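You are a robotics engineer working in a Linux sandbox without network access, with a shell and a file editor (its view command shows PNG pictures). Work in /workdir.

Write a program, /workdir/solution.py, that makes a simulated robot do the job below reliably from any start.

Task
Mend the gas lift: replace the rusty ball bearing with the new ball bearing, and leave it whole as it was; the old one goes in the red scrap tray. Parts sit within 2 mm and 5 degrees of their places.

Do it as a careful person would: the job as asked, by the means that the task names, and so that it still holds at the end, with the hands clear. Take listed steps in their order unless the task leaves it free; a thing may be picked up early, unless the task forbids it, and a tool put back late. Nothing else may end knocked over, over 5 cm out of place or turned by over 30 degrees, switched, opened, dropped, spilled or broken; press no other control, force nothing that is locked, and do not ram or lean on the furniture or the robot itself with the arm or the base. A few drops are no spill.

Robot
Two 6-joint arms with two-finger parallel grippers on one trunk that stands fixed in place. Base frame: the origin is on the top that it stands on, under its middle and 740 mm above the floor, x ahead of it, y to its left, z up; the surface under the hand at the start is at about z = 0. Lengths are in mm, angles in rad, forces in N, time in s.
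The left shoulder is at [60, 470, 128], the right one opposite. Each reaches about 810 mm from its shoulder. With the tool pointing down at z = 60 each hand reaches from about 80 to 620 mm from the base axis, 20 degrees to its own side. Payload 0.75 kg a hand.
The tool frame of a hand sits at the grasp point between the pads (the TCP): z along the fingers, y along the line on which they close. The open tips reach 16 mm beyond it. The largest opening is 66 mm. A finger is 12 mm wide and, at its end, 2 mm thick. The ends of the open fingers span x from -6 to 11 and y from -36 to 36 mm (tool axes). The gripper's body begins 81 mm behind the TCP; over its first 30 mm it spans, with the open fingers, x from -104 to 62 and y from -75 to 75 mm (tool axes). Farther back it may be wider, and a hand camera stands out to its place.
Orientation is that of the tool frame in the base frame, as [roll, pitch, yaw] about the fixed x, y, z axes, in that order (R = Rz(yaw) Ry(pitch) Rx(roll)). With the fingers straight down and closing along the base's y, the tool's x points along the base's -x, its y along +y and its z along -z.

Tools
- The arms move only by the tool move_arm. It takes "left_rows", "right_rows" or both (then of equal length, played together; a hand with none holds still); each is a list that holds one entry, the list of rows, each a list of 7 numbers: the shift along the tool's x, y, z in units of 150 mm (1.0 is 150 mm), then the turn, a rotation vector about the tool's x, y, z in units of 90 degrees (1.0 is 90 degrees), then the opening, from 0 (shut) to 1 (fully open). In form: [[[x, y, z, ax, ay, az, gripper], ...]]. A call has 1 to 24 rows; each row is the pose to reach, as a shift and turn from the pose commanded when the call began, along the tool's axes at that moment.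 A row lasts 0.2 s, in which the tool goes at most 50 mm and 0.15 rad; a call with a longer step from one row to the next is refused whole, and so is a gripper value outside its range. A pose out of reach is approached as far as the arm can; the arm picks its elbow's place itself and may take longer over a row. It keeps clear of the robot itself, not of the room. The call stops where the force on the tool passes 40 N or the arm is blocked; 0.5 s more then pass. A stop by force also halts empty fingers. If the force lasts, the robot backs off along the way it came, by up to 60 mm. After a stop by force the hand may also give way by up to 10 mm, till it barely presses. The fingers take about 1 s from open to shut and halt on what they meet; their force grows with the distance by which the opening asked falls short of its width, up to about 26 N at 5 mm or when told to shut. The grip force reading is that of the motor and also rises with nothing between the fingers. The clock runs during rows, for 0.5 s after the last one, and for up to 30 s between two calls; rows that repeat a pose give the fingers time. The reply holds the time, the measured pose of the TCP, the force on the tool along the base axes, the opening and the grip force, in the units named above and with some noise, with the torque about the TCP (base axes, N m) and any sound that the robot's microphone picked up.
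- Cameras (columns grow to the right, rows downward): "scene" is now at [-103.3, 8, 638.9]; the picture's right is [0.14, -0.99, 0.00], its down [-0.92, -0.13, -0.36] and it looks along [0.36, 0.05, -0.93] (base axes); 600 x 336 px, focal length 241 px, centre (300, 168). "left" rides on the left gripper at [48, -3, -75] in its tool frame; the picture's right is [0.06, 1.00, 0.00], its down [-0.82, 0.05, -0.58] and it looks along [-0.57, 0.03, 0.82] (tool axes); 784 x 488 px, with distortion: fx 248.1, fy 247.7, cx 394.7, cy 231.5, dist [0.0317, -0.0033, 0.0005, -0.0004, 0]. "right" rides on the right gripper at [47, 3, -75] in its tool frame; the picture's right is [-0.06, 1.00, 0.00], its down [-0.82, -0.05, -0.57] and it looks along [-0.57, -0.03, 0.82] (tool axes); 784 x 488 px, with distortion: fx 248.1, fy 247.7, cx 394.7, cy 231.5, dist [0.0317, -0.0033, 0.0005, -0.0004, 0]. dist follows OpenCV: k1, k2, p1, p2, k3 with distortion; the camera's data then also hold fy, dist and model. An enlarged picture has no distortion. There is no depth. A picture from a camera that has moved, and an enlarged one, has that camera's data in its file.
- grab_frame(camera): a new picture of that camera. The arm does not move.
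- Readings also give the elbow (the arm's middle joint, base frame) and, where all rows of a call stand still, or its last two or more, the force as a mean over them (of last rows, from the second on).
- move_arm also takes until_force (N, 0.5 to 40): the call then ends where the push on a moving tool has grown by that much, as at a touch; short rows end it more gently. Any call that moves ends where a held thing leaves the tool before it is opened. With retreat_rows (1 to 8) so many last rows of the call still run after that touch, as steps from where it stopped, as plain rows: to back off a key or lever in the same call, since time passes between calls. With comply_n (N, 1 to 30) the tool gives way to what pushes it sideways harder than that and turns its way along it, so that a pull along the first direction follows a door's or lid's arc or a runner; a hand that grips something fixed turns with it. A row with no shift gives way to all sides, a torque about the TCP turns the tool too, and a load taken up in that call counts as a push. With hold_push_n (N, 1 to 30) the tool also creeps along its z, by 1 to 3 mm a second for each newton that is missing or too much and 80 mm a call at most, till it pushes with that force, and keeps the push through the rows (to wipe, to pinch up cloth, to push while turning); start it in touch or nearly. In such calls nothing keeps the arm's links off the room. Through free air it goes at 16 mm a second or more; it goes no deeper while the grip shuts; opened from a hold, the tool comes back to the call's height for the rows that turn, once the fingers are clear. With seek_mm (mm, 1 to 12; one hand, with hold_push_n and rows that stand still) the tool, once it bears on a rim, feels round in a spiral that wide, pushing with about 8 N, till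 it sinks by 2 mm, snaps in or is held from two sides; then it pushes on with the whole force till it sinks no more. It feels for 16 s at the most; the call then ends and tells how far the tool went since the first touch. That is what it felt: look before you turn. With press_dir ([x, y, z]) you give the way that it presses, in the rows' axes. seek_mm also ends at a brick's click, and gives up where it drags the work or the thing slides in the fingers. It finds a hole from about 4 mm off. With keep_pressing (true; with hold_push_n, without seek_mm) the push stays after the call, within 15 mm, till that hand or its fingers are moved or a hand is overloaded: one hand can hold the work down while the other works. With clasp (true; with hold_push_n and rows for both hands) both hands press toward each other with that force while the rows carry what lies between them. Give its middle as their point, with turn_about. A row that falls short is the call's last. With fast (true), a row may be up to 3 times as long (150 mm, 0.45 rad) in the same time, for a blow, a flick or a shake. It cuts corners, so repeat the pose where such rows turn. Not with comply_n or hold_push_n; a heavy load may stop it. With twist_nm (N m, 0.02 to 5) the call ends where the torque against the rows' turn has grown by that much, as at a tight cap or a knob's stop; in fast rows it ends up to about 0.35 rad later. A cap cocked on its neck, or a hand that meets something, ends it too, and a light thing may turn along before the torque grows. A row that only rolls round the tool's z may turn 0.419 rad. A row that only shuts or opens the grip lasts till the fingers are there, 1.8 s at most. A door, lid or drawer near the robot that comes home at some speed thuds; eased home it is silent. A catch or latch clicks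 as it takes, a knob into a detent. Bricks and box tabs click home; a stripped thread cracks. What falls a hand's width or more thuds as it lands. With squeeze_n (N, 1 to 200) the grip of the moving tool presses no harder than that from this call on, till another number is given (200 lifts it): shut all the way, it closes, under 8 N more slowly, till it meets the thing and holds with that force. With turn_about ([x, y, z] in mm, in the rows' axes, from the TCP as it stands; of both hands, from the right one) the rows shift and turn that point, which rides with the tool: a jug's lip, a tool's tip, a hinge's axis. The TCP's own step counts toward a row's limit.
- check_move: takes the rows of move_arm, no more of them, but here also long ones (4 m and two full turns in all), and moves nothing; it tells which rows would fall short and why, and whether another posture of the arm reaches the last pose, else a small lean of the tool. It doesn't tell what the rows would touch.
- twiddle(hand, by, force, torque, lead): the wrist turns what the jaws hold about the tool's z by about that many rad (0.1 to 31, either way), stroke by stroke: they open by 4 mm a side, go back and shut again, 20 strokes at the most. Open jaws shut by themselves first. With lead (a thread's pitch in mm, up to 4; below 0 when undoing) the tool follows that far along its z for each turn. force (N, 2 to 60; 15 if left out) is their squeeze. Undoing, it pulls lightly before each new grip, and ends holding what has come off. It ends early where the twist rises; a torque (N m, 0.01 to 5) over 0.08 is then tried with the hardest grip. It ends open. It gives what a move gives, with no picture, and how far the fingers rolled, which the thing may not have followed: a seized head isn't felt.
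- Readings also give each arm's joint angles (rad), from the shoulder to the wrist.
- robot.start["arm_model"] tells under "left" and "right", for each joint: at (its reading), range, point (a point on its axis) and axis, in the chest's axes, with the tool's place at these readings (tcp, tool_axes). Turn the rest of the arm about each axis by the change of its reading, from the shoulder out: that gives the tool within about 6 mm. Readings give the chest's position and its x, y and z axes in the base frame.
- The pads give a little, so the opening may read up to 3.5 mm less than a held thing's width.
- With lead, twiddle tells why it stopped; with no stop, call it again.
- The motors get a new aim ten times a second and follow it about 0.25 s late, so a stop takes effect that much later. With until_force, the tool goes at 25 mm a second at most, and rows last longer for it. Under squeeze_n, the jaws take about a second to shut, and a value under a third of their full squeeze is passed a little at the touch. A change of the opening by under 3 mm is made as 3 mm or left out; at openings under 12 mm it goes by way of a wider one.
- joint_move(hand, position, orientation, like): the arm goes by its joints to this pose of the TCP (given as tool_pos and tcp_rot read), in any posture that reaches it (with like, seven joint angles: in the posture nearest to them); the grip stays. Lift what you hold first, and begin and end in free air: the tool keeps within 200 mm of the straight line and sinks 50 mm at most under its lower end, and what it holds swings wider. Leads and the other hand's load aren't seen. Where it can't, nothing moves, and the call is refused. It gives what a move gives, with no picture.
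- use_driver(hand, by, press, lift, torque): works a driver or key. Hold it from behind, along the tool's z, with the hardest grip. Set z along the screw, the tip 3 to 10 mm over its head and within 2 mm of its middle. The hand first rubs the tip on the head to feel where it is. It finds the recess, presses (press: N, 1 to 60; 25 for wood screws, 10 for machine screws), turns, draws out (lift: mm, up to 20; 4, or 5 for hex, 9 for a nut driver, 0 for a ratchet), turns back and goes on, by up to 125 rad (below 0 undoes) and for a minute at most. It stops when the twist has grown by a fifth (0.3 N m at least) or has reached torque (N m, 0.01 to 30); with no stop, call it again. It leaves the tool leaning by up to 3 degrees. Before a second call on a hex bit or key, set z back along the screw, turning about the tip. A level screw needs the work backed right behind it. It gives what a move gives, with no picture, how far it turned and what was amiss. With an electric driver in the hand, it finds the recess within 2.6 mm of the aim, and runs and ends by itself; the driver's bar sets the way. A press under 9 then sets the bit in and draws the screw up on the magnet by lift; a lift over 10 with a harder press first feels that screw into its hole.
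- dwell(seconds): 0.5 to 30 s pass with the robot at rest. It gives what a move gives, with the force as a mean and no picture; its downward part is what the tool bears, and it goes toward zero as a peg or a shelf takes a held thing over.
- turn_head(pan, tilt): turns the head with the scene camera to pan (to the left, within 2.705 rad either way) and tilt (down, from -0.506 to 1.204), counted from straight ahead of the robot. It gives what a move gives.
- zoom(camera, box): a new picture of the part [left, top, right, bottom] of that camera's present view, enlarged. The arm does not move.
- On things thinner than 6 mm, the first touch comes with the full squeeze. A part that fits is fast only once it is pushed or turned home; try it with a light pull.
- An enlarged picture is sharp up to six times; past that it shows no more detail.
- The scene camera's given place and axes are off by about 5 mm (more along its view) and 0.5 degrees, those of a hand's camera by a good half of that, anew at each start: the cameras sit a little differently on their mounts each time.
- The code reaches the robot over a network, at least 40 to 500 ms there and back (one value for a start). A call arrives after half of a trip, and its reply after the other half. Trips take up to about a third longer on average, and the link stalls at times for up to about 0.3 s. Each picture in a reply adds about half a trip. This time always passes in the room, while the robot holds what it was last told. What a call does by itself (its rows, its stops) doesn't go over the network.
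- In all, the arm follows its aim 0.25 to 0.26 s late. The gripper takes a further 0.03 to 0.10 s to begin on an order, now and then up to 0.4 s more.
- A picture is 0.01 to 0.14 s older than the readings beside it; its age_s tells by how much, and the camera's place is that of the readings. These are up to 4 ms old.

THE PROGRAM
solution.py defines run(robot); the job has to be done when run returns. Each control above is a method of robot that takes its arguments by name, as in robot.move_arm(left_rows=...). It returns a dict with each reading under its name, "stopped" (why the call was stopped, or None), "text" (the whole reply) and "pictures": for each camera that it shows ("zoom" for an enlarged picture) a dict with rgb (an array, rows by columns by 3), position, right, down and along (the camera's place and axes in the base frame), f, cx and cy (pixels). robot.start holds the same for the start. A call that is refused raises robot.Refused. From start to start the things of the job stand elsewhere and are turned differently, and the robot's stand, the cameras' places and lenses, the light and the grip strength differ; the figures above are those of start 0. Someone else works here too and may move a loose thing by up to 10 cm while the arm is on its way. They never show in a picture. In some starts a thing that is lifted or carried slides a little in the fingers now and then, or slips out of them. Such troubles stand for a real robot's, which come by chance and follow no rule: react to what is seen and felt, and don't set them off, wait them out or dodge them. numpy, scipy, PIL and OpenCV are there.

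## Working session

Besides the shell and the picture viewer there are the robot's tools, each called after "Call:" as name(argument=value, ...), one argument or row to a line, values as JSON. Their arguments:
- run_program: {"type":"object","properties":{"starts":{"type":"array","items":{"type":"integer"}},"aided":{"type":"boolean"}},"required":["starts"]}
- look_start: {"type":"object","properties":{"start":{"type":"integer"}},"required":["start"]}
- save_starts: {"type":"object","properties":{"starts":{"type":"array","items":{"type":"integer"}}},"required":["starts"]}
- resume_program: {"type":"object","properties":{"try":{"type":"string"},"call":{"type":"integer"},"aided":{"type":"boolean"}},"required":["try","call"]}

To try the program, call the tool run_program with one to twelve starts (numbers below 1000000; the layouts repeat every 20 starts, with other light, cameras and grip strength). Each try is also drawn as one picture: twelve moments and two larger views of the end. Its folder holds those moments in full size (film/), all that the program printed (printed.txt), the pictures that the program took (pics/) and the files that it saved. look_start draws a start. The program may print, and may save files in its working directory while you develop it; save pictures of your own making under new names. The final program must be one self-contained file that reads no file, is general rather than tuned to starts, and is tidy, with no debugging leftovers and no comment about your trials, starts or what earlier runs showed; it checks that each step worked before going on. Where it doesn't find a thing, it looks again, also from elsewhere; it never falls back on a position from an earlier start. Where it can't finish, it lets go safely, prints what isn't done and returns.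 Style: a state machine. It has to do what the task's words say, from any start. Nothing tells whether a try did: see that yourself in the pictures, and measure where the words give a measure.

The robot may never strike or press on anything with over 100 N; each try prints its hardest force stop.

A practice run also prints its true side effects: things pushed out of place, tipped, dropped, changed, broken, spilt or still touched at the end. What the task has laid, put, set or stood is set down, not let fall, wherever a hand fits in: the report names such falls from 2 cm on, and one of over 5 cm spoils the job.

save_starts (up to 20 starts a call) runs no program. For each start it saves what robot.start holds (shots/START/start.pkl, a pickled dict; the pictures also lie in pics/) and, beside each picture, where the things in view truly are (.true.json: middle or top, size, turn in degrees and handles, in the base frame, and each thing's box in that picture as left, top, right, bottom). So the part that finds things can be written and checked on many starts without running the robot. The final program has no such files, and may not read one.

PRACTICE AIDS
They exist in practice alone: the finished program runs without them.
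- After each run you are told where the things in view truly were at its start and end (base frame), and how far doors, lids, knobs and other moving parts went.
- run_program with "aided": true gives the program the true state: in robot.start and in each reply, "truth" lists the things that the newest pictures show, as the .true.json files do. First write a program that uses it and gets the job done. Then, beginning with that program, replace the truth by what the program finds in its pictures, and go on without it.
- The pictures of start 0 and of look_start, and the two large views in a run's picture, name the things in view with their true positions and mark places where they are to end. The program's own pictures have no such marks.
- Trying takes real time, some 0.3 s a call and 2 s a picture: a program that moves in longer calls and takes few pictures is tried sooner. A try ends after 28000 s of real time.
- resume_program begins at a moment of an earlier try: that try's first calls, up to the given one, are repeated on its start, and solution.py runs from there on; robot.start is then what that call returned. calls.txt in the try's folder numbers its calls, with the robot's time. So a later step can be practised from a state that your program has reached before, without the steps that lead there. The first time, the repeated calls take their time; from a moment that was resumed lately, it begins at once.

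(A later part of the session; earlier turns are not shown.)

```bash
cd /workdir && cat src/d_hand.py src/e_head.py
```

```text
# ---------------------------------------------------------------- the hands

FULL_OPENING = 66.0
TIP_Z, TIP_X = 15.4, (-0.9, 9.2)   # the fingertip's edge in the tool frame
PAD_X = 3.5                        # the middle of a pad
WRIST, ARM_REACH = 200.0, 572.0    # tool to wrist, and shoulder to wrist with some to spare
TRUNK = 140.0                      # the distance from the base axis that a travelling tool keeps
STICTION = np.radians([0.25, 0.42, 0.38, 0.12, 0.12, 0.28])   # how far friction holds a joint back
SCATTER = np.radians([0.13, 0.13, 0.13, 0.13, 0.13, 0.2])     # how exactly it comes to rest


class Trouble(Exception):
    """A step did not work."""


class Dropped(Trouble):
    """The part has left the fingers."""


class Misplaced(Trouble):
    """A fixture is not where it was."""


def finger(side, opening):
    """Corners of a finger in the tool frame: five along its outline, then its root."""
    corners = np.array([[11.8, 9.2, 0.4], [TIP_X[1], 1.6, TIP_Z], [TIP_X[1], 0, TIP_Z],
                        [TIP_X[0], 0, TIP_Z], [-10, 2.5, -9.6],
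                        [-19, 5, -35], [19, 30, -35], [19, 0, -35]])
    corners[:, 1] = side * (corners[:, 1] + opening / 2)
    return corners


def finger_shape(opening):
    edges = []
    for side in (-1, 1):
        corners = finger(side, opening)
        for k in (0, 2, 3):
            inward = corners[5:].mean(0) - corners[k] if k != 2 else [0, side, 0]
            edges.append(segment(corners[k], corners[k + 1], inward, DARK, 10, slack=0.2))
    return np.vstack(edges)


def gripper(opening):
    """Points all over the fingers, the gripper's body and the wrist, in the tool frame."""
    profile = np.array([[-81, -25, 25, 42], [-35, -19, 19, 30], [0.4, -6.4, 11.8, 9.2],
                        [TIP_Z, *TIP_X, 1.6]])
    points = []
    for z in TIP_Z - np.array([0, 3, 7, 12, 18, 26, 36, 50, 70]):
        low, high, thickness = (np.interp(z, profile[:, 0], column) for column in profile.T[1:])
        points += [[x, side * (opening / 2 + y), z] for x in np.linspace(low, high, 4)
                   for y in (0, thickness) for side in (-1, 1)]
    body = lattice((83, 75, 15), (20.75, 18.75, 15)) + [-21, 0, -96]
    return np.vstack([points, body, *(hoop(45, z) for z in (-140, -180, -220))])


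class Hand:
    """One arm with its gripper and camera.

    The arm's readings are a little wrong. Its camera measures by how much, against the
    fixture at hand: a lean of the tool and an offset. pose and aim have both put right.
    """

    def __init__(self, robot, name, kit):
        self.robot, self.name, self.kit = robot, name, kit
        self.model = robot.start["arm_model"][name]
        self.shoulder = np.add(robot.start["chest position"], self.model["point"][1])
        self.bend = np.eye(3)           # the lean, in the frame of the wrist before its roll
        self.offset = np.zeros(3)
        self.offsets = {}               # by fixture
        self.read(robot.start)
        self.command = self.reading
        self.sag = np.zeros(6)          # how far each joint trails, friction aside
        self.grip = FULL_OPENING        # the opening last commanded
        self.heard = ""                 # the reply to the last move, with its sounds
        self.lens = View(robot.start["pictures"][name])
        self.mount = self.reading.inverse() * self.lens.pose
        self.mount_error = np.zeros(3)
        self.white = np.zeros(3, np.float32)
        self.calibrated = False
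        self.held, self.hold = None, None   # the part in the fingers, and its pose in the tool

    def read(self, reply):
        rotation = Rotation.from_euler("xyz", reply[self.name + "_tcp_rot"]).as_matrix()
        self.reading = Pose(rotation, reply[self.name + "_tool_pos"])
        self.angles = np.array(reply[self.name + "_joint angles"])
        self.opening = reply[self.name + "_opening"]
        self.roll = turn(self.angles[-1] * UP)

    @property
    def lean(self):
        return Pose(self.roll.T @ self.bend @ self.roll)

    @property
    def pose(self):
        return (self.reading * self.lean).shifted(self.offset)

    @property
    def aim(self):
        return (self.command * self.lean).shifted(self.offset)

    def uncorrected(self, pose):
        return pose.shifted(-self.offset) * self.lean.inverse()

    # ---- seeing

    def look(self, points):
        """An enlarged picture of these points."""
        self.lens.pose = self.pose * self.mount.shifted(self.mount_error)
        box = self.lens.box_round(points, self.lens.size[1] / 6)
        picture = self.robot.zoom(camera=self.name, box=box)["pictures"]["zoom"]
        self.reading = camera_pose(picture) * self.mount.inverse()
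        return View(picture, self.pose * self.mount.shifted(self.mount_error), self.white)

    def mask(self, view, held=True):
        """Hide what the fingers, and the part in them, cover."""
        for side in (-1, 1):
            view.hide(self.pose(finger(side, self.opening)))
        if held and self.held:
            view.hide((self.pose * self.hold)(self.held.hull()), 6)
        return view

    def calibrate(self):
        """Find the camera's true place from the fingertips, and its colour cast."""
        tips = np.vstack([finger(side, self.opening + 10)[:5] for side in (-1, 1)])
        view = self.look(self.pose(tips))
        guesses = [self.pose * Pose(p=shift) for shift in lattice((0, 5, 5), 5)]
        seen, share = best_fit([view], lambda eye: finger_shape(self.opening), guesses,
                               [1e-4] * 3 + [5] * 3, [8, 4, 2, 1])
        if share < 0.75:
            return False
        self.mount_error -= self.pose.inverse()(seen.p)
        background = view.log[self.mask(view).hidden == 0]
        grey = background[np.argsort(norm(chroma(background + self.white)))[:len(background) // 2]]
        self.white += np.median(grey - grey[:, 1:2], 0)
        self.calibrated = True
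        return True

    def refer_to(self, fixture):
        self.offset = self.offsets.get(fixture, self.offset)

    def align(self, fixture, seen, views):
        """Correct the lean and the offset so that a fixture shows where it stands."""
        correction = fixture.pose * seen.inverse()
        true = correction * self.pose
        self.bend = self.roll @ turn(turn_of(self.reading.R.T @ true.R)) @ self.roll.T
        self.offset = self.offsets[fixture] = true.p - self.reading.p
        for view in views:
            view.pose = correction * view.pose

    # ---- reach and room

    def facing(self, point, tilt=0.0, heading=0.0):
        """The tool pointing down, its camera looking away from the shoulder; or turned from that.

        heading turns it about the vertical, and tilt swings the fingers the way it looks.
        """
        return (turn(UP * (bearing(point - self.shoulder) + heading)) @ turn([0, -tilt, 0])
                @ np.diag([-1.0, 1.0, -1.0]))

    def spans(self, pose):
        """Whether the arm is long enough for a pose."""
        return norm(pose(-WRIST * UP) - self.shoulder) < ARM_REACH

    def over(self, point, heading=0.0, least=0.0):
        """The tool at a point, tilted no more than the length of the arm demands."""
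        for tilt in np.arange(least, 0.9, 0.05):
            pose = Pose(self.facing(point, tilt, heading), point)
            if self.spans(pose):
                break
        return pose

    def unwound(self, pose):
        """The pose to pass through on the way to or from one that twists the wrist far."""
        plain = self.over(pose.p)
        return plain if norm(pose.way_to(plain)[3:]) > 1.3 else pose

    def reaches(self, poses):
        if not all(self.spans(pose) for pose in poses):
            return False
        rows = self.rows([self.unwound(poses[0]), *poses])
        return "fall short" not in self.robot.check_move(**rows)["text"]

    def cramped(self, pose, part):
        """How far the gripper has to rise from a pose in which it is open round a part."""
        points = gripper(min(2 * part.radius + part.play, FULL_OPENING))
        back, points = TIP_Z - points[:, 2], pose(points)
        ground = self.kit.ground(points, 1.5 + 0.1 * back, part)
        return (ground + 0.8 + 0.07 * back - points[:, 2]).max()

    def cleared(self, pose, margin):
        """The pose, raised till the hand and its load are well above all within a margin."""
        points = gripper(max(self.opening, self.grip))
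        if self.held:
            points = np.vstack([points, self.hold(self.held.hull())])
        points = pose(points)
        rise = (self.kit.ground(points, margin) + 22 - points[:, 2]).max()
        return pose.shifted(max(rise, 0) * UP)

    def jacobian(self):
        """The tool's shift and turn for a small turn of each joint."""
        chain, axes, pivots = Pose(), [], []
        for axis, pivot, angle in zip(np.array(self.model["axis"]), self.model["point"],
                                      self.angles - self.model["at"]):
            if axis.any():
                axes.append(chain.R @ axis)
                pivots.append(chain(pivot))
                chain = chain * Pose(turn(angle * axis), pivot - turn(angle * axis) @ pivot)
        return np.c_[np.cross(axes, chain(self.model["tcp"]) - pivots), axes].T

    # ---- moving

    def rows(self, poses):
        steps = [self.command.inverse() * self.uncorrected(pose) for pose in poses]
        rows = [[*step.p / 150, *turn_of(step.R) / (np.pi / 2), self.grip / FULL_OPENING]
                for step in steps]
        return {self.name + "_rows": [np.array(rows).tolist()]}

    def play(self, poses, pace=30.0, **options):
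        """Command the tool through these poses, at pace mm a row; True unless it stopped."""
        path = between([self.aim, *poses], pace, 0.12)
        return all(self.send(path[first:first + 24], options) for first in range(0, len(path), 24))

    def send(self, path, options):
        before, commands = self.angles, [self.uncorrected(pose) for pose in path]
        reply = self.robot.move_arm(**self.rows(path), **options)
        self.read(reply)
        self.heard, stopped = reply["text"], reply["stopped"] or ""
        if "line" in stopped:
            nearest = min(commands, key=lambda pose: norm(pose.p - self.reading.p))
            self.command = Pose(nearest.R, [*nearest.p[:2], self.reading.p[2] + 2])
        elif stopped:
            self.command = self.reading
        else:
            self.command = commands[-1]
            self.learn_sag((self.angles - before)[np.any(self.model["axis"], 1)])
        if self.held and ("left the tool" in stopped or self.opening < 2 * self.held.radius - 6):
            raise Dropped(f"the {self.held.name} slipped out of the fingers")
        return not stopped

    def learn_sag(self, turned):
        weigh = np.diag([1, 1, 1, WRIST, WRIST, WRIST])
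        way = self.reading.way_to(self.command)
        lag = np.linalg.lstsq(weigh @ self.jacobian(), weigh @ way, rcond=0.03)[0]
        slid = self.sag + 0.7 * (lag - STICTION * np.sign(turned) - self.sag)
        self.sag = np.clip(np.where(abs(turned) > SCATTER, slid, self.sag),
                           lag - STICTION - SCATTER, lag + STICTION + SCATTER)

    def set_opening(self, opening):
        self.grip = min(opening, FULL_OPENING)
        for _ in range(3):
            before = self.opening
            self.play([self.aim])
            if abs(self.opening - self.grip) < 2 or (self.grip == 0 and self.opening < before - 2):
                return

    def travel(self, goal):
        """Go to a pose through free air: up, over all that stands in the way, and down."""
        start = self.aim
        if norm(start.way_to(goal)[3:]) < 0.3 and norm((goal.p - start.p)[:2]) < 12:
            route = [Pose(start.R, [*start.p[:2], max(start.p[2], goal.p[2])])]
        else:
            route = self.route(start, goal)
        if not self.play(route + [goal], pace=35):
            raise Trouble(f"the {self.name} arm was stopped on its way")
        if norm(goal.p - self.pose.p) > 30:
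            self.command = self.reading
            raise Trouble(f"the {self.name} arm fell short")

    def route(self, start, goal):
        stations = [start, self.unwound(start), self.unwound(goal), goal]
        route = [start] + between(stations, 25, 0.2, least=0)
        ends = [min(norm(pose.p[:2]), TRUNK) for pose in (start, goal)]
        for k, pose in enumerate(route):
            gone, left = norm((pose.p - start.p)[:2]), norm((pose.p - goal.p)[:2])
            berth = min(TRUNK, ends[0] + 0.8 * gone, ends[1] + 0.8 * left)
            outward = max(berth - norm(pose.p[:2]), 0) * unit(pose.p * [1, 1, 0])
            route[k] = self.cleared(pose.shifted(outward), 40)
        heights, steps = np.array([pose.p[2] for pose in route]), np.arange(len(route))
        return [Pose(pose.R, [*pose.p[:2], (heights - 25 * abs(steps - k)).max()])
                for k, pose in enumerate(route)]

    def commands(self, goal, point):
        """Two commands for a straight move: one takes up the joints' friction, one arrives.

        A joint that moves comes to rest a little at random, so only those joints move that
        bring the given point of the tool nearer. None if no joint does.
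        """
        pose, jacobian = self.pose, self.jacobian()
        lever = np.eye(6)
        lever[:3, 3:] = np.cross(pose.R @ point, np.eye(3))
        weigh = np.diag([1, 1, 0.6, 65, 65, 20]) @ lever
        way = pose.way_to(goal)
        options = []
        for chosen in product((0, 1), repeat=6):
            effect = weigh @ jacobian * chosen
            turns = np.linalg.lstsq(effect, weigh @ way, rcond=1e-6)[0] * chosen
            cost = norm(weigh @ way - effect @ turns) ** 2 + ((effect * SCATTER) ** 2).sum()
            options.append((cost + (15 * turns[3]) ** 2, turns))   # spare the forearm's roll
        turns = min(options, key=lambda option: option[0])[1]
        if not turns.any():
            return None
        friction = STICTION * np.sign(turns)
        return (pose.moved(jacobian @ (self.sag + 0.7 * friction)),
                goal.moved(jacobian @ (self.sag + friction + turns) - way))

    def steer(self, goal, point=np.zeros(3), tolerance=0.6, tries=8, pace=15):
        """Bring a point of the tool, and its orientation, exactly to a pose near by."""
        last = np.inf
        for _ in range(tries):
            miss = goal(point) - self.pose(point)
            tilt = norm(self.pose.way_to(goal)[3:5])
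            there = max(norm(miss[:2]), 0.7 * abs(miss[2]), 50 * tilt) < tolerance
            commands = None if there else self.commands(goal, point)
            if commands is None:
                return
            stuck, last = norm(miss) > max(5, 0.8 * last), norm(miss)
            if stuck or not self.play(commands, pace):
                raise Trouble(f"the {self.name} hand met something")

    def rise(self, height):
        self.steer(self.pose.shifted(height * UP), tries=1)

    def press(self, goal, point, force):
        """Move down towards a pose till the tool meets this force; True if it did."""
        ready, end = self.commands(goal, point) or (self.aim, goal)
        self.play([ready])
        return not self.play([end], pace=4, until_force=force)


# ---------------------------------------------------------------- the head camera

TABLE = np.array([150.0, 0, 0])   # the middle of the area in front of the robot
HEAD_POSES = [(0.0, 1.15), (-0.45, 1.1), (0.45, 1.1)]


class Head:
    """Finds things on the table, to within about a centimetre."""

    def __init__(self, robot):
        self.robot = robot
        self.view = None
        self.white = None

    def overview(self, pan, tilt):
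        self.robot.turn_head(pan=pan, tilt=tilt)
        picture = self.robot.grab_frame(camera="scene")["pictures"]["scene"]
        log, hidden, _ = View(picture).plan(TABLE, (330, 330), 6)
        lit = log[~hidden & (log[..., 1] > np.median(log[..., 1]) - 0.3)]
        self.white = np.median(lit, 0)
        self.view = View(picture, white=self.white)

    def look(self, points):
        """An enlarged picture of these points."""
        box = self.view.box_round(points, self.view.size[1] / 6)
        return View(self.robot.zoom(camera="scene", box=box)["pictures"]["zoom"], white=self.white)

    def find_fixture(self, fixture):
        """The pose of a fixture, from the patch of its colour and size; None if there is none."""
        step = 2.5
        plane = TABLE + np.mean(fixture.edge_heights) * UP
        log, hidden, grid = self.view.plan(plane, (300, 480), step)
        red, blue = np.moveaxis(chroma(log), -1, 0)
        if fixture.tone is GREEN:
            patch = (red < -0.2) & (blue < 0.03)
        elif fixture.tone is WOOD:
            patch = (red > 0.08) & (red < 0.45) & (blue < -0.22)
        else:
            patch = (red > 0.6) & (blue > -0.35)
        patch = (patch & ~hidden).astype(np.uint8)
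        patch = cv2.morphologyEx(patch, cv2.MORPH_OPEN, np.ones((3, 3)))
        guesses = []
        for contour in cv2.findContours(patch, cv2.RETR_EXTERNAL, cv2.CHAIN_APPROX_SIMPLE)[0]:
            middle, sides, angle = cv2.minAreaRect(contour)
            angle = np.radians(angle + (90 if sides[0] < sides[1] else 0))
            misfit = norm(np.sort(sides)[::-1] * step / 2 / fixture.half - 1)
            place = np.r_[grid[0, 0, :2] + step * np.array(middle), 0]
            guesses.append((misfit, Pose(turn(angle * UP), place)))
        for misfit, pose in sorted(guesses, key=lambda guess: guess[0])[:2]:
            if misfit < 0.35:
                view = self.look(pose(fixture.corners(25)))
                pose, share = fit([view], fixture.shape, pose, [1e-4, 1e-4, 0.2, 20, 20, 6],
                                  [20, 12, 6, 3, 2])
                if share > 0.45:
                    return fixture.nearest_alike(Pose(pose.R, [*pose.p[:2], 0]))
        return None

    def find_easel(self, board):
        """The front edge of the leaflet's easel, which stands behind the board."""
        edge = segment([0, -200, 0], [0, 200, 0], [1, 0, 0], -DARK, 60, slack=0.5)
        behind = Pose(p=board.pose.p + [board.half[0] + 25, 0, 0])
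        guesses = [behind.moved(np.r_[shift, 0, 0, 0, 0, yaw])
                   for shift in (-10, 5, 20) for yaw in (-0.07, 0, 0.07)]
        view = self.look(behind(lattice((60, 220, 0), (60, 220, 1))))
        pose, share = best_fit([view], lambda eye: edge, guesses,
                               [1e-4, 1e-4, 0.1, 20, 0.01, 0.01], [12, 6, 3])
        return pose if share > 0.6 else behind

    def bare(self, points, radius):
        """Whether the table showed bare round each of these points."""
        log, hidden = self.view.sample(self.view.project(
            points[:, None] + np.vstack([hoop(r * radius, 0) for r in (0.2, 0.6, 1)])))
        plain = (norm(chroma(log)) < 0.15) & (log[..., 1] > -0.6) & (log[..., 1] < 0.3)
        return (plain & ~hidden).all(1)
```

```bash
cd /workdir && cat src/f_plan.py
```

```text
# ---------------------------------------------------------------- planning a move

HOVER = 45.0                         # the gap under the hand, or under its load, for a first look
PLAIN_TILTS = np.radians([-12, 34])  # of the tool, at which its camera sees a fixture well
ALL_TILTS = np.radians([-42, 72])


def tilt_of(pose):
    """By how much a tool's fingers are swung the way that its camera looks."""
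    return np.arctan2(-pose.R[2, 0], -pose.R[2, 2])


def wrapped(angle):
    return (angle + np.pi) % (2 * np.pi) - np.pi


@dataclass
class Move:
    hand: Hand
    source: Site
    tool: Pose     # takes the part from the source
    target: Site


class Planner:
    """Chooses grasps, and sites to put parts on, that are clear and within reach."""

    def __init__(self, kit, head, hands):
        self.kit, self.head, self.hands = kit, head, hands

    def nearest_first(self, point):
        return sorted(self.hands, key=lambda hand: norm(point - hand.shoulder))

    def plan(self, part):
        """The Move for a part: to where it belongs, else to where it can wait; or None."""
        goal, hands = self.kit.goal(part), self.nearest_first(part.site.pose.p)
        hands = hands[:1] if part.site.on_rod else hands
        direct = [(hand, [goal]) for hand in hands if goal and hand is self.finisher(part)]
        for hand, sites in direct + [(hand, self.parking(hand, part)) for hand in hands]:
            grasps = self.grasps(hand, part)
            for site in sites:
                for tool in list(grasps):
                    if self.can_place(hand, part, tool.inverse() * part.site.pose, site):
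                        if hand.reaches([tool.shifted(HOVER * UP), tool]):
                            return Move(hand, part.site, tool, site)
                        grasps.remove(tool)
        return None

    def finisher(self, part):
        """The hand that puts a part where it finally belongs."""
        fixture = self.kit.tray if part is self.kit.rusty else self.kit.stand
        return self.nearest_first(fixture.pose.p)[0]

    def grasps(self, hand, part):
        """The clear poses in which a hand can take a part, the most natural first."""
        site, axis = part.site, part.site.pose.axis
        along = bearing(axis) - bearing(site.pose.p - hand.shoulder)
        if norm(axis[:2]) < 1e-3:
            turns = [(heading, site.lean / 2) for heading in np.radians(np.arange(-165, 166, 15))]
        else:
            turns = [(wrapped(along), site.lean), (wrapped(along + np.pi), -site.lean)]
        depth = part.depth if site.on_rod else min(part.depth, part.height)
        anchor = -depth / 2 * UP
        if site.lean > UPRIGHT:
            anchor = part.foot * (0.38 if axis[2] > -0.5 else 0.62)
        options = []
        for (heading, righting), tilt in product(turns, np.radians(np.arange(-40, 51, 5))):
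            R = hand.facing(site.pose.p, tilt, heading)
            pad = [PAD_X + part.is_ring * np.clip(7 * np.sin(tilt), -2, 3), 0, TIP_Z - depth / 2]
            tool = Pose(R, site.pose(anchor) - R @ pad)
            if abs(heading) < 2.9 and hand.spans(tool.shifted((HOVER + depth) * UP)):
                rise = max(hand.cramped(tool, part), 0)
                cost = max(1.3 * abs(tilt), abs(tilt + righting)) + 0.3 * abs(heading)
                if rise < 1.2 + depth / 4:
                    options.append((cost - 0.01 * tilt, tool.shifted(rise * UP)))
        return [tool for _, tool in sorted(options, key=lambda option: option[0])]

    def parking(self, hand, part):
        """Free sites where a part can wait: on the board, else on the table, else lying."""
        kit = self.kit
        shoulders = np.array([hand.shoulder, self.finisher(part).shoulder])
        if part is not kit.column:
            points = kit.board.pose(lattice((65, 65, 0), 5) + kit.board.floor * UP)
            free = ((kit.ground(points, part.radius + 18, part) <= kit.board.floor + 3)
                    & (kit.ground(points, part.radius + 80, part) < 100) & (norm(points) > 125))
            reach = norm(points[:, None] - shoulders).max(1)
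            for point in points[free][np.argsort(reach[free])][:60]:
                yield Site(part.resting(UP, point), kit.board)
        points = hand.shoulder * [1, 1, 0] + lattice((440, 440, 0), 20)
        reach = norm((points - hand.shoulder)[:, :2])
        points = points[(reach > 210) & (reach < 430) & (norm(points) > 150) & (points[:, 0] > 0)]
        points = points[(kit.ground(points, part.radius + 45, part) == 0)
                        & (kit.board.distance(points) > 110) & self.head.bare(points, 40)]
        points = points[np.argsort(norm(points - kit.stand.pose.p))]
        for point in points:
            yield Site(part.resting(UP, point))
        if not part.is_ring:
            for point in points[kit.ground(points, 160, part) < 40]:
                yield Site(part.resting(unit((point - hand.shoulder) * [1, 1, 0]), point))

    def placing_pose(self, hand, hold, site):
        """The tool's pose that puts a part, held so, on a site."""
        R = hand.facing(site.pose.p)
        R = swing(R @ hold.axis, site.pose.axis) @ R
        return Pose(R, site.pose.p - R @ hold.p)

    def can_place(self, hand, part, hold, site):
        tool = self.placing_pose(hand, hold, site)
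        low, high = PLAIN_TILTS if site.fixture else ALL_TILTS
        hover = tool.shifted((self.threading(part, site) + HOVER) * UP)
        return (low < tilt_of(tool) < high and hand.spans(hover)
                and hand.cramped(tool, part) < 2 and hand.reaches([hover, tool]))

    @staticmethod
    def threading(part, site):
        """How far a part slides down the rod to a site."""
        return ROD_TOP - part.seat if site.on_rod else 0

    def viewing_pose(self, hand, part, site):
        """A pose from which a hand sees a part well, and one end of a lying one."""
        point = site.pose(part.middle)
        point[2] = site.pose(part.hull())[:, 2].max() + HOVER + TIP_Z
        heading, tilt, away = 0.0, 0.0, point - hand.shoulder
        if not part.is_ring and abs(site.pose.axis[2]) < 0.8:
            along = site.pose.axis * [1, 1, 0] * np.sign(site.pose.axis[:2] @ away[:2])
            point -= along * part.height / 2
            heading, tilt = wrapped(bearing(along) - bearing(point - hand.shoulder)), 0.25
        point[:2] *= max(1, (TRUNK - 15) / norm(point[:2]))
        return hand.cleared(hand.over(point, heading, tilt), 15)
```

```bash
cd /workdir && cat src/g_job.py
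```

```text
# ---------------------------------------------------------------- the job

GOOD, POOR = 0.6, 0.42            # scores at which a part is clearly, and just, recognised
TILE = np.array([70.0, 130.0])    # half the patch of table that one picture of a search covers
REST = np.array([240.0, 0, 180])  # where a hand waits, from its shoulder
MOST_TROUBLES, MOST_STEPS = 20, 400


class State(Enum):
    SURVEY = auto()
    NEXT = auto()
    APPROACH = auto()
    GRASP = auto()
    LIFT = auto()
    CARRY = auto()
    SET_DOWN = auto()
    INSPECT = auto()
    SEARCH = auto()
    RECOVER = auto()
    FINISH = auto()
    GIVE_UP = auto()
    END = auto()


class Job:
    """The state machine. Each state is a method that returns the next one."""

    def __init__(self, robot):
        self.robot = robot
        self.kit = Kit()
        self.head = Head(robot)
        self.hands = [Hand(robot, name, self.kit) for name in ("right", "left")]
        self.planner = Planner(self.kit, self.head, self.hands)
        self.hand = self.hands[0]   # the hand at work; the other one rests
        self.resting = True         # whether that one rests too
        self.part = None            # the part being dealt with
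        self.move = None            # and what is planned for it
        self.last_place = None      # where it was last known to be
        self.leads = None           # the sites that a search still proposes
        self.surveyed = False       # whether the fixtures' places can be trusted
        self.rechecked = []         # the parts that were looked at again at the end
        self.troubles = []          # the states that went wrong, and how

    def run(self):
        state, steps = State.SURVEY, 0
        while state is not State.END:
            steps += 1
            if steps > MOST_STEPS or len(self.troubles) > MOST_TROUBLES:
                state = State.GIVE_UP
            try:
                state = getattr(self, state.name.lower())()
            except (Trouble, self.robot.Refused) as trouble:
                print(f"Trouble in {state.name}: {trouble}")
                self.troubles.append((state, trouble))
                state = State.END if state is State.GIVE_UP else State.RECOVER

    # ---- states

    def survey(self):
        """Find the fixtures with the head, and calibrate the hands' cameras."""
        kit = self.kit
        self.rest()
        missing = list(kit.fixtures)
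        for pan, tilt in HEAD_POSES:
            self.head.overview(pan, tilt)
            missing = [fixture for fixture in missing if not self.place_fixture(fixture)]
            if not missing:
                break
        else:
            raise Misplaced(f"the {missing[0].name} is nowhere to be seen")
        if pan:
            self.head.overview(*HEAD_POSES[0])
        if kit.easel is None:
            kit.easel = self.head.find_easel(kit.board)
            self.last_place = kit.board.pose.p
            for part in kit.parts:
                part.site = None if part is kit.new else kit.rod_site(part)
        for hand in self.hands:
            self.calibrate(hand)
        self.surveyed = True
        return State.NEXT

    def next(self):
        """Decide which part to move, with which hand, and where to."""
        if not self.surveyed:
            return State.SURVEY
        lost = [part for part in self.kit.parts if part.site is None]
        self.part = lost[0] if lost else self.kit.next_part()
        if lost:
            return State.SEARCH
        if self.part is None:
            return State.FINISH
        self.move = self.planner.plan(self.part)
        if self.move is None:
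            raise Trouble(f"there is no way to move the {self.part.name}")
        self.take_over(self.move.hand)
        return State.APPROACH

    def approach(self):
        """Hover over the part and make sure that it lies as planned."""
        hand, part, planned = self.hand, self.part, self.part.site
        hand.refer_to(planned.fixture)
        hand.grip = min(2 * part.radius + part.play, FULL_OPENING)
        hand.travel(self.grasp_pose(planned.pose, HOVER))
        site = self.locate(planned, thorough=False)
        if site is None:
            raise Trouble(f"the {part.name} is not where it was")
        part.site = site
        as_planned = site.is_near(planned) and hand.cramped(self.grasp_pose(site.pose), part) < 1
        return State.GRASP if as_planned else State.NEXT

    def grasp(self):
        """Look again from close by, go down round the part and close the fingers."""
        hand, part, site = self.hand, self.part, self.part.site
        hand.steer(self.grasp_pose(site.pose, 8), tolerance=1.5)
        view = hand.mask(hand.look(site.pose(part.hull(6))))
        turning, sinking = 0.05 if site.lean else 1e-4, 0.5 if site.fixture else 2
        seen, score = part.recognise(view, [site.pose], lattice((4, 4, 0), 0.5),
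                                     [turning] * 3 + [1, 1, sinking], self.rod_above(site.pose))
        if score < POOR:
            raise Trouble(f"the {part.name} is no longer there")
        tool = self.grasp_pose(seen)
        hand.steer(tool.shifted(3 * UP), tolerance=0.8)
        hand.steer(tool, tolerance=0.8, tries=2)
        hand.set_opening(0)
        if abs(hand.opening - 2 * part.radius + 1) > 3.5:
            raise Trouble(f"the fingers missed the {part.name}")
        hold = hand.pose.inverse() * seen
        hand.held, hand.hold = part, hold.shifted([0, -hold.p[1], 0])
        part.site = None
        return State.LIFT

    def lift(self):
        """Raise the part straight up, off the rod if it is on it."""
        hand, part, kit = self.hand, self.part, self.kit
        self.measure_hold()
        start, foot = hand.pose, hand.pose(self.in_tool(part.foot))
        on_rod = norm((foot - kit.stand.pose.p)[:2]) < 12 and foot[2] < ROD_TOP + 8
        if on_rod and part is kit.column:
            site = kit.rod_site(part)
            self.slide(site, [z for z in (60, 85, 100) if z > foot[2]], part.middle)
            self.sight(site)
            self.measure_hold()
            self.slide(site, [z for z in (100, 112, 124, 136, 150, 170) if z > foot[2]], part.foot)
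        else:
            rise = ROD_TOP + 12 - foot[2] if on_rod else 20
            for height in np.linspace(0, rise, int(rise / 15) + 2)[1:]:
                hand.steer(start.shifted(height * UP), tolerance=1.5, tries=2)
        return State.CARRY

    def carry(self):
        site = self.move.target
        self.hand.refer_to(site.fixture)
        self.hand.travel(self.placing_pose(site, self.planner.threading(self.part, site) + HOVER))
        return State.SET_DOWN

    def set_down(self):
        """Lower the part till it bears, and only then let go."""
        hand, part, site = self.hand, self.part, self.move.target
        self.measure_hold()
        if site.fixture and not self.sight(site)[1]:
            raise Misplaced(f"the {site.fixture.name} is not where it was")
        if site.on_rod:
            self.thread(site)
        else:
            hand.steer(self.placing_pose(site, 10 if site.fixture else 20), tolerance=2)
        gap = self.lower(site)
        if site.on_rod and part is self.kit.cap:
            self.snap_on(site, gap)
        elif site.on_rod and gap > 3:
            raise Trouble(f"the {part.name} does not go down the rod")
        hand.held, part.site, part.fallen = None, site, site.lean > UPRIGHT
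        hand.set_opening(2 * part.radius + 12)
        hand.rise(part.depth + 25)
        return State.INSPECT

    def inspect(self):
        """Look at the part from above and note how it lies, or that it is not there."""
        part, thorough = self.part, self.part.fallen or self.leads is not None
        for _ in range(3):
            assumed = part.site
            self.take_over(self.viewer(assumed))
            self.hand.refer_to(assumed.fixture)
            self.hand.grip = FULL_OPENING
            self.hand.travel(self.planner.viewing_pose(self.hand, part, assumed))
            self.last_place, part.site = assumed.pose.p, self.locate(assumed, thorough)
            if part.site is None:
                return State.NEXT
            if part.site.is_near(assumed):
                break
        self.leads = None
        return State.NEXT

    def search(self):
        """Propose the next site where the lost part may be."""
        self.leads = self.leads or self.find_leads(self.last_place)
        self.part.site = next(self.leads, None)
        if self.part.site is None:
            self.leads = None
            raise Trouble(f"the {self.part.name} is nowhere to be seen")
        return State.INSPECT

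    def recover(self):
        """Get clear after a trouble, and find out how things stand."""
        hand, part = self.hand, self.part
        state, trouble = self.troubles[-1]
        if [state for state, _ in self.troubles[-3:]] == [State.SEARCH] * 3:
            return State.GIVE_UP
        self.surveyed &= not isinstance(trouble, Misplaced)
        if isinstance(trouble, Dropped):
            hand.held, part.fallen, self.last_place = None, True, hand.pose.p
            self.robot.dwell(seconds=2)
        if hand.held:
            sites = self.planner.parking(hand, part)
            self.move.target = next((site for site in sites
                                if (self.surveyed or not site.fixture)
                                and self.planner.can_place(hand, part, hand.hold, site)), None)
            return State.LIFT if self.move.target else State.GIVE_UP
        if not self.resting:
            hand.set_opening(hand.grip or 2 * part.radius + part.play)
            hand.rise(max(30, 150 - hand.pose.p[2]))
        if self.surveyed and state is State.INSPECT and not part.site.on_rod:
            part.site = None
        return State.INSPECT if self.surveyed and part and part.site else State.NEXT

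    def finish(self):
        """Take the hands away, and see that the old bearing and the cap are still in place."""
        self.rest()
        for part in (self.kit.rusty, self.kit.cap):
            view = self.head.look(part.site.pose(part.hull(25)))
            _, score = part.recognise(view, [part.site.pose], lattice((15, 15, 0), 1),
                                      [1e-4] * 3 + [2] * 3)
            if score < POOR and part not in self.rechecked:
                self.part = part
                self.rechecked.append(part)
                return State.INSPECT
        print("Done: the new bearing is in, the gas lift is whole, the rusty one is in the tray.")
        return State.END

    def give_up(self):
        """Say what is not done, set down what is held, and take the hand away."""
        hand, kit = self.hand, self.kit
        missing = [part.name for part in kit.wanted if part not in kit.stack() or part.fallen]
        if missing:
            print("Not done: not in place on the gas lift: " + ", ".join(missing) + ".")
        if not kit.is_scrapped():
            print("Not done: the rusty bearing is not in the scrap tray.")
        if hand.held:
            hand.play([hand.aim.shifted(-hand.aim.p[2] * UP)], pace=5, until_force=10)
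            hand.held = None
        if not self.resting:
            hand.set_opening(FULL_OPENING)
            hand.rise(max(30, 150 - hand.pose.p[2]))
            self.rest()
        return State.END

    # ---- moving

    def take_over(self, hand):
        if hand is not self.hand:
            self.rest()
        self.hand, self.resting = hand, False

    def rest(self):
        hand = self.hand
        if not self.resting:
            hand.grip = FULL_OPENING
            hand.travel(hand.over(hand.shoulder + REST))
            self.resting = True

    def viewer(self, site):
        """The hand at work if it can look down on a site, else the nearest."""
        if not site.on_rod and tilt_of(self.hand.over(site.pose.p + 80 * UP)) < PLAIN_TILTS[1]:
            return self.hand
        return self.planner.nearest_first(site.pose.p)[0]

    def in_tool(self, point):
        """A point of the held part, in the tool frame."""
        return self.hand.hold(point)

    def grasp_pose(self, pose, gap=None):
        """The tool's pose for taking the part from a pose, or with the fingertips a gap above it."""
        planned = self.move.source.pose
        tool = Pose(swing(planned.axis, pose.axis), pose.p) * self.move.tool.shifted(-planned.p)
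        if gap is None:
            return tool
        tips = tool(finger(1, 0)[1:4])[:, 2].min()
        return tool.shifted((pose(self.part.hull())[:, 2].max() + gap - tips) * UP)

    def placing_pose(self, site, gap):
        return self.planner.placing_pose(self.hand, self.hand.hold, site).shifted(gap * UP)

    def slide(self, site, heights, point):
        """Take the part's foot through these heights, keeping a point of it on the rod's axis."""
        for height in heights:
            self.hand.steer(self.placing_pose(site, height - self.part.seat), self.in_tool(point),
                            tries=3)

    def thread(self, site):
        """Centre the part just over the tip of the rod; guide the column over the washers too."""
        hand, part = self.hand, self.part
        self.slide(site, [ROD_TOP + 5], part.foot)
        if not self.measure_hold():
            raise Trouble(f"the {part.name} does not show in the fingers")
        self.sight(site)
        hand.steer(self.placing_pose(site, ROD_TOP + 3 - part.seat), self.in_tool(part.foot))
        if part is self.kit.column:
            self.slide(site, [142, 120, 100, 80], part.middle)
            self.slide(site, [62], np.zeros(3))

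    def gap(self, site):
        """How far the held part is above a site."""
        return self.hand.pose(self.hand.hold.p)[2] - site.pose.p[2]

    def lower(self, site):
        """Lower the part till it bears; returns how far above its site it then is."""
        point, gap = self.in_tool(self.part.middle), np.inf
        for force in (6, 9, 12, 12):
            beyond = 10 if site.fixture else 25
            self.hand.press(self.placing_pose(site, -beyond), point, force)
            gap, before = self.gap(site), gap
            if (site.fixture and gap < 1.2) or (before - gap < 0.8 and not site.on_rod):
                break
        return gap

    def snap_on(self, site, gap):
        """Push the cap home."""
        if gap < ROD_TOP - self.part.seat - 2:
            for force in (28, 34):
                self.hand.press(self.placing_pose(site, -22), self.in_tool(self.part.foot), force)
                if "snap" in self.hand.heard or self.gap(site) < -2:
                    return
        raise Trouble("the cap does not snap on")

    # ---- looking

    def calibrate(self, hand):
        """Let a hand's camera find its fingertips, against another background if need be."""
        for heading in (0.5, -0.5, 1.0):
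            if hand.calibrated or hand.calibrate():
                return
            self.take_over(hand)
            hand.travel(hand.over(hand.shoulder + REST, heading))
        raise Misplaced(f"the {hand.name} camera does not make out its fingertips")

    def place_fixture(self, fixture):
        """Find a fixture with the head; what lies on it has moved with it."""
        pose = self.head.find_fixture(fixture)
        if pose is None:
            return False
        for part in self.kit.parts:
            if part.site and part.site.fixture is fixture:
                part.site.pose = pose * fixture.pose.inverse() * part.site.pose
        for hand in self.hands:
            hand.offsets.pop(fixture, None)
        fixture.pose = pose
        return True

    def sight(self, site):
        """Align the hand with a site's fixture; returns a close picture, and whether it worked."""
        hand, kit, fixture = self.hand, self.kit, site.fixture
        share = 0
        if fixture:
            wide = hand.mask(hand.look(fixture.pose(fixture.corners(30))))
            if fixture in hand.offsets:
                pose, share = fit([wide], fixture.shape, fixture.pose,
                                  [0.02, 0.02, 0.04, 10, 10, 5], [30, 20, 10, 4, 2])
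            if share < 0.7:
                guesses = [fixture.pose.shifted(shift) for shift in lattice((30, 30, 0), 15)]
                pose, share = best_fit([wide], fixture.shape, guesses, [0.07] * 3 + [20] * 3,
                                       [25, 15, 8, 4, 2])
            if share > 0.6:
                hand.align(fixture, pose, [wide])
        detail = site.pose(self.part.hull(6 if site.on_rod else 28))
        if site.on_rod:
            rings = [hoop(kit.stack()[-1].radius + 6, z) for z in (120, ROD_TOP + 8)]
            detail = np.vstack([fixture.pose(np.vstack(rings)), detail[detail[:, 2] > 120]])
        close = hand.mask(hand.look(detail))
        if site.on_rod and share > 0.6:
            pose, _ = fit([wide, close], kit.stand_shape, fixture.pose, [0.006] * 3 + [2] * 3,
                          [2, 1.2, 0.8, 0.5])
            hand.align(fixture, pose, [close])
        return close, share > 0.6

    def rod_above(self, pose):
        """How far the rod stands out of the part in this pose."""
        return (ROD_TOP - pose.p[2]) * (norm((pose.p - self.kit.stand.pose.p)[:2]) < 5)

    def locate(self, site, thorough):
        """Look for the part at a site, or near it; returns where it truly is, or None."""
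        part, kit = self.part, self.kit
        view, aligned = self.sight(site)
        if site.on_rod and not aligned:
            raise Misplaced("the stand is not where it was")
        step, score = part.radius / 12, 0
        if not thorough:
            turning = 0.1 if site.lean else 1e-4
            shifts = lattice((12, 12, 0 if aligned else 8), (step / 1.5, step / 1.5, 4))
            pose, score = part.recognise(view, [site.pose],
                                         lattice((1.5, 1.5, 3), 0.5) if site.on_rod else shifts,
                                         [turning] * 3 + [1, 1, 2], self.rod_above(site.pose))
        if score < GOOD:
            found = self.along_rod(view) if site.on_rod else self.near(view, site.pose(part.middle), 26)
            pose, score = found if not score or found[1] > score + 0.05 else (pose, score)
        if score < POOR:
            return None
        if site.on_rod:
            seated = kit.rod_site(part)
            if abs(pose.p[2] - seated.pose.p[2]) < 3 and angle_between(pose.axis, UP) < UPRIGHT:
                return seated
            part.fallen = True
            return Site(pose, kit.stand, on_rod=True)
        found = kit.loose_site(part, pose)
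        if not aligned:
            self.hand.offset = self.hand.offset + (found.pose.p[2] - pose.p[2]) * UP
        return found

    def along_rod(self, view):
        """Recognise the part anywhere between its seat and the tip of the rod."""
        part = self.part
        half = (ROD_TOP - part.seat) / 2
        pose = self.kit.rod_site(part, part.seat + half).pose
        axes = [UP] + [axis for lean in (0.15, 0.3) * part.is_ring
                       for axis in hoop(np.sin(lean), np.cos(lean), 8)]
        return part.recognise(view, [Pose(swing(UP, axis), pose.p) for axis in axes],
                              lattice((3, 3, half + 4), (0.75, 0.75, 1.5)), [1e-4] * 3 + [1, 1, 2])

    def near(self, view, point, span):
        """Recognise the part lying in any way within a span of a point."""
        part, point = self.part, point * [1, 1, 0]
        floors = self.kit.ground(point + lattice((span, span, 0), 4), 0, part)
        top = floors[floors < 25].max(initial=0)
        step = part.radius / 9
        poses = [part.resting(axis, point + top / 2 * UP) for axis in part.axes()]
        return part.recognise(view, poses, lattice((span, span, top / 2 + 4), (step, step, 6)),
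                              [1e-4] * 3 + [2, 2, 4])

    def measure_hold(self):
        """Measure how the part lies in the fingers; False if it does not show."""
        hand, part = self.hand, self.part
        rod = self.rod_above(hand.pose * hand.hold)
        view = hand.mask(hand.look((hand.pose * hand.hold)(part.hull(8))), held=False)
        view.pose = hand.pose.inverse() * view.pose
        spread = [0.02, 0.04, 0.01, 1, 1, 1]
        hold, score = part.recognise(view, [hand.hold], lattice((3, 1, 4), 0.5), spread, rod)
        if score < GOOD:
            pad = Pose(p=[PAD_X, 0, TIP_Z - part.depth / 2])
            poses = [pad * Pose(turn([0, angle, 0])) * pad.inverse() * hand.hold
                     for angle in (0, -0.15, 0.15, -0.3, 0.3, -0.45, 0.45)]
            found = part.recognise(view, poses, lattice((8, 1, 10), 1), spread, rod)
            hold, score = found if found[1] > score + 0.05 else (hold, score)
        if score > POOR:
            hand.hold = hold
        return score > POOR

    def find_leads(self, place):
        """Sites where the lost part may be: on the rod, in the head's view, in the hands' view."""
        part, kit = self.part, self.kit
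        on_tip = kit.rod_site(part, ROD_TOP)
        by_the_rod = norm((place - on_tip.pose.p)[:2]) < 60
        if by_the_rod:
            yield on_tip
        tiles = TABLE + lattice((*4 * TILE, 0), (*2 * TILE, 1))
        tiles = tiles[np.argsort(norm((tiles - place)[:, :2]))]
        half = TILE + max(2 * part.radius, part.height / 2)
        for by_hand, tile in product((False, True), tiles):
            view = self.view_of(tile, half, by_hand)
            if view is None:
                continue
            spots = part.spots(view, tile, half)
            found = [self.near(view, spot, part.height / 3 + 8)
                     for spot in spots[kit.ground(spots, 0) < 25][:3]]
            for pose, score in sorted(found, key=lambda result: -result[1]):
                if score > POOR:
                    yield kit.loose_site(part, pose)
        if not by_the_rod and part.fallen:
            yield on_tip

    def view_of(self, middle, half, by_hand):
        """A picture of a patch of the table; None if the hand cannot get over it."""
        corners = middle + lattice((*half, 0), (*half, 1))
        if not by_hand:
            self.rest()
            return self.head.look(corners)
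        hand = self.planner.nearest_first(middle)[0]
        point = middle + 230 * UP - 50 * unit((middle - hand.shoulder) * [1, 1, 0])
        point[:2] *= max(1, (TRUNK + 20) / norm(point[:2]))
        pose = hand.cleared(hand.over(point), 40)
        if not hand.reaches([pose]):
            return None
        self.take_over(hand)
        hand.grip = FULL_OPENING
        hand.travel(pose)
        return hand.mask(hand.look(corners))


def run(robot):
    Job(robot).run()
```

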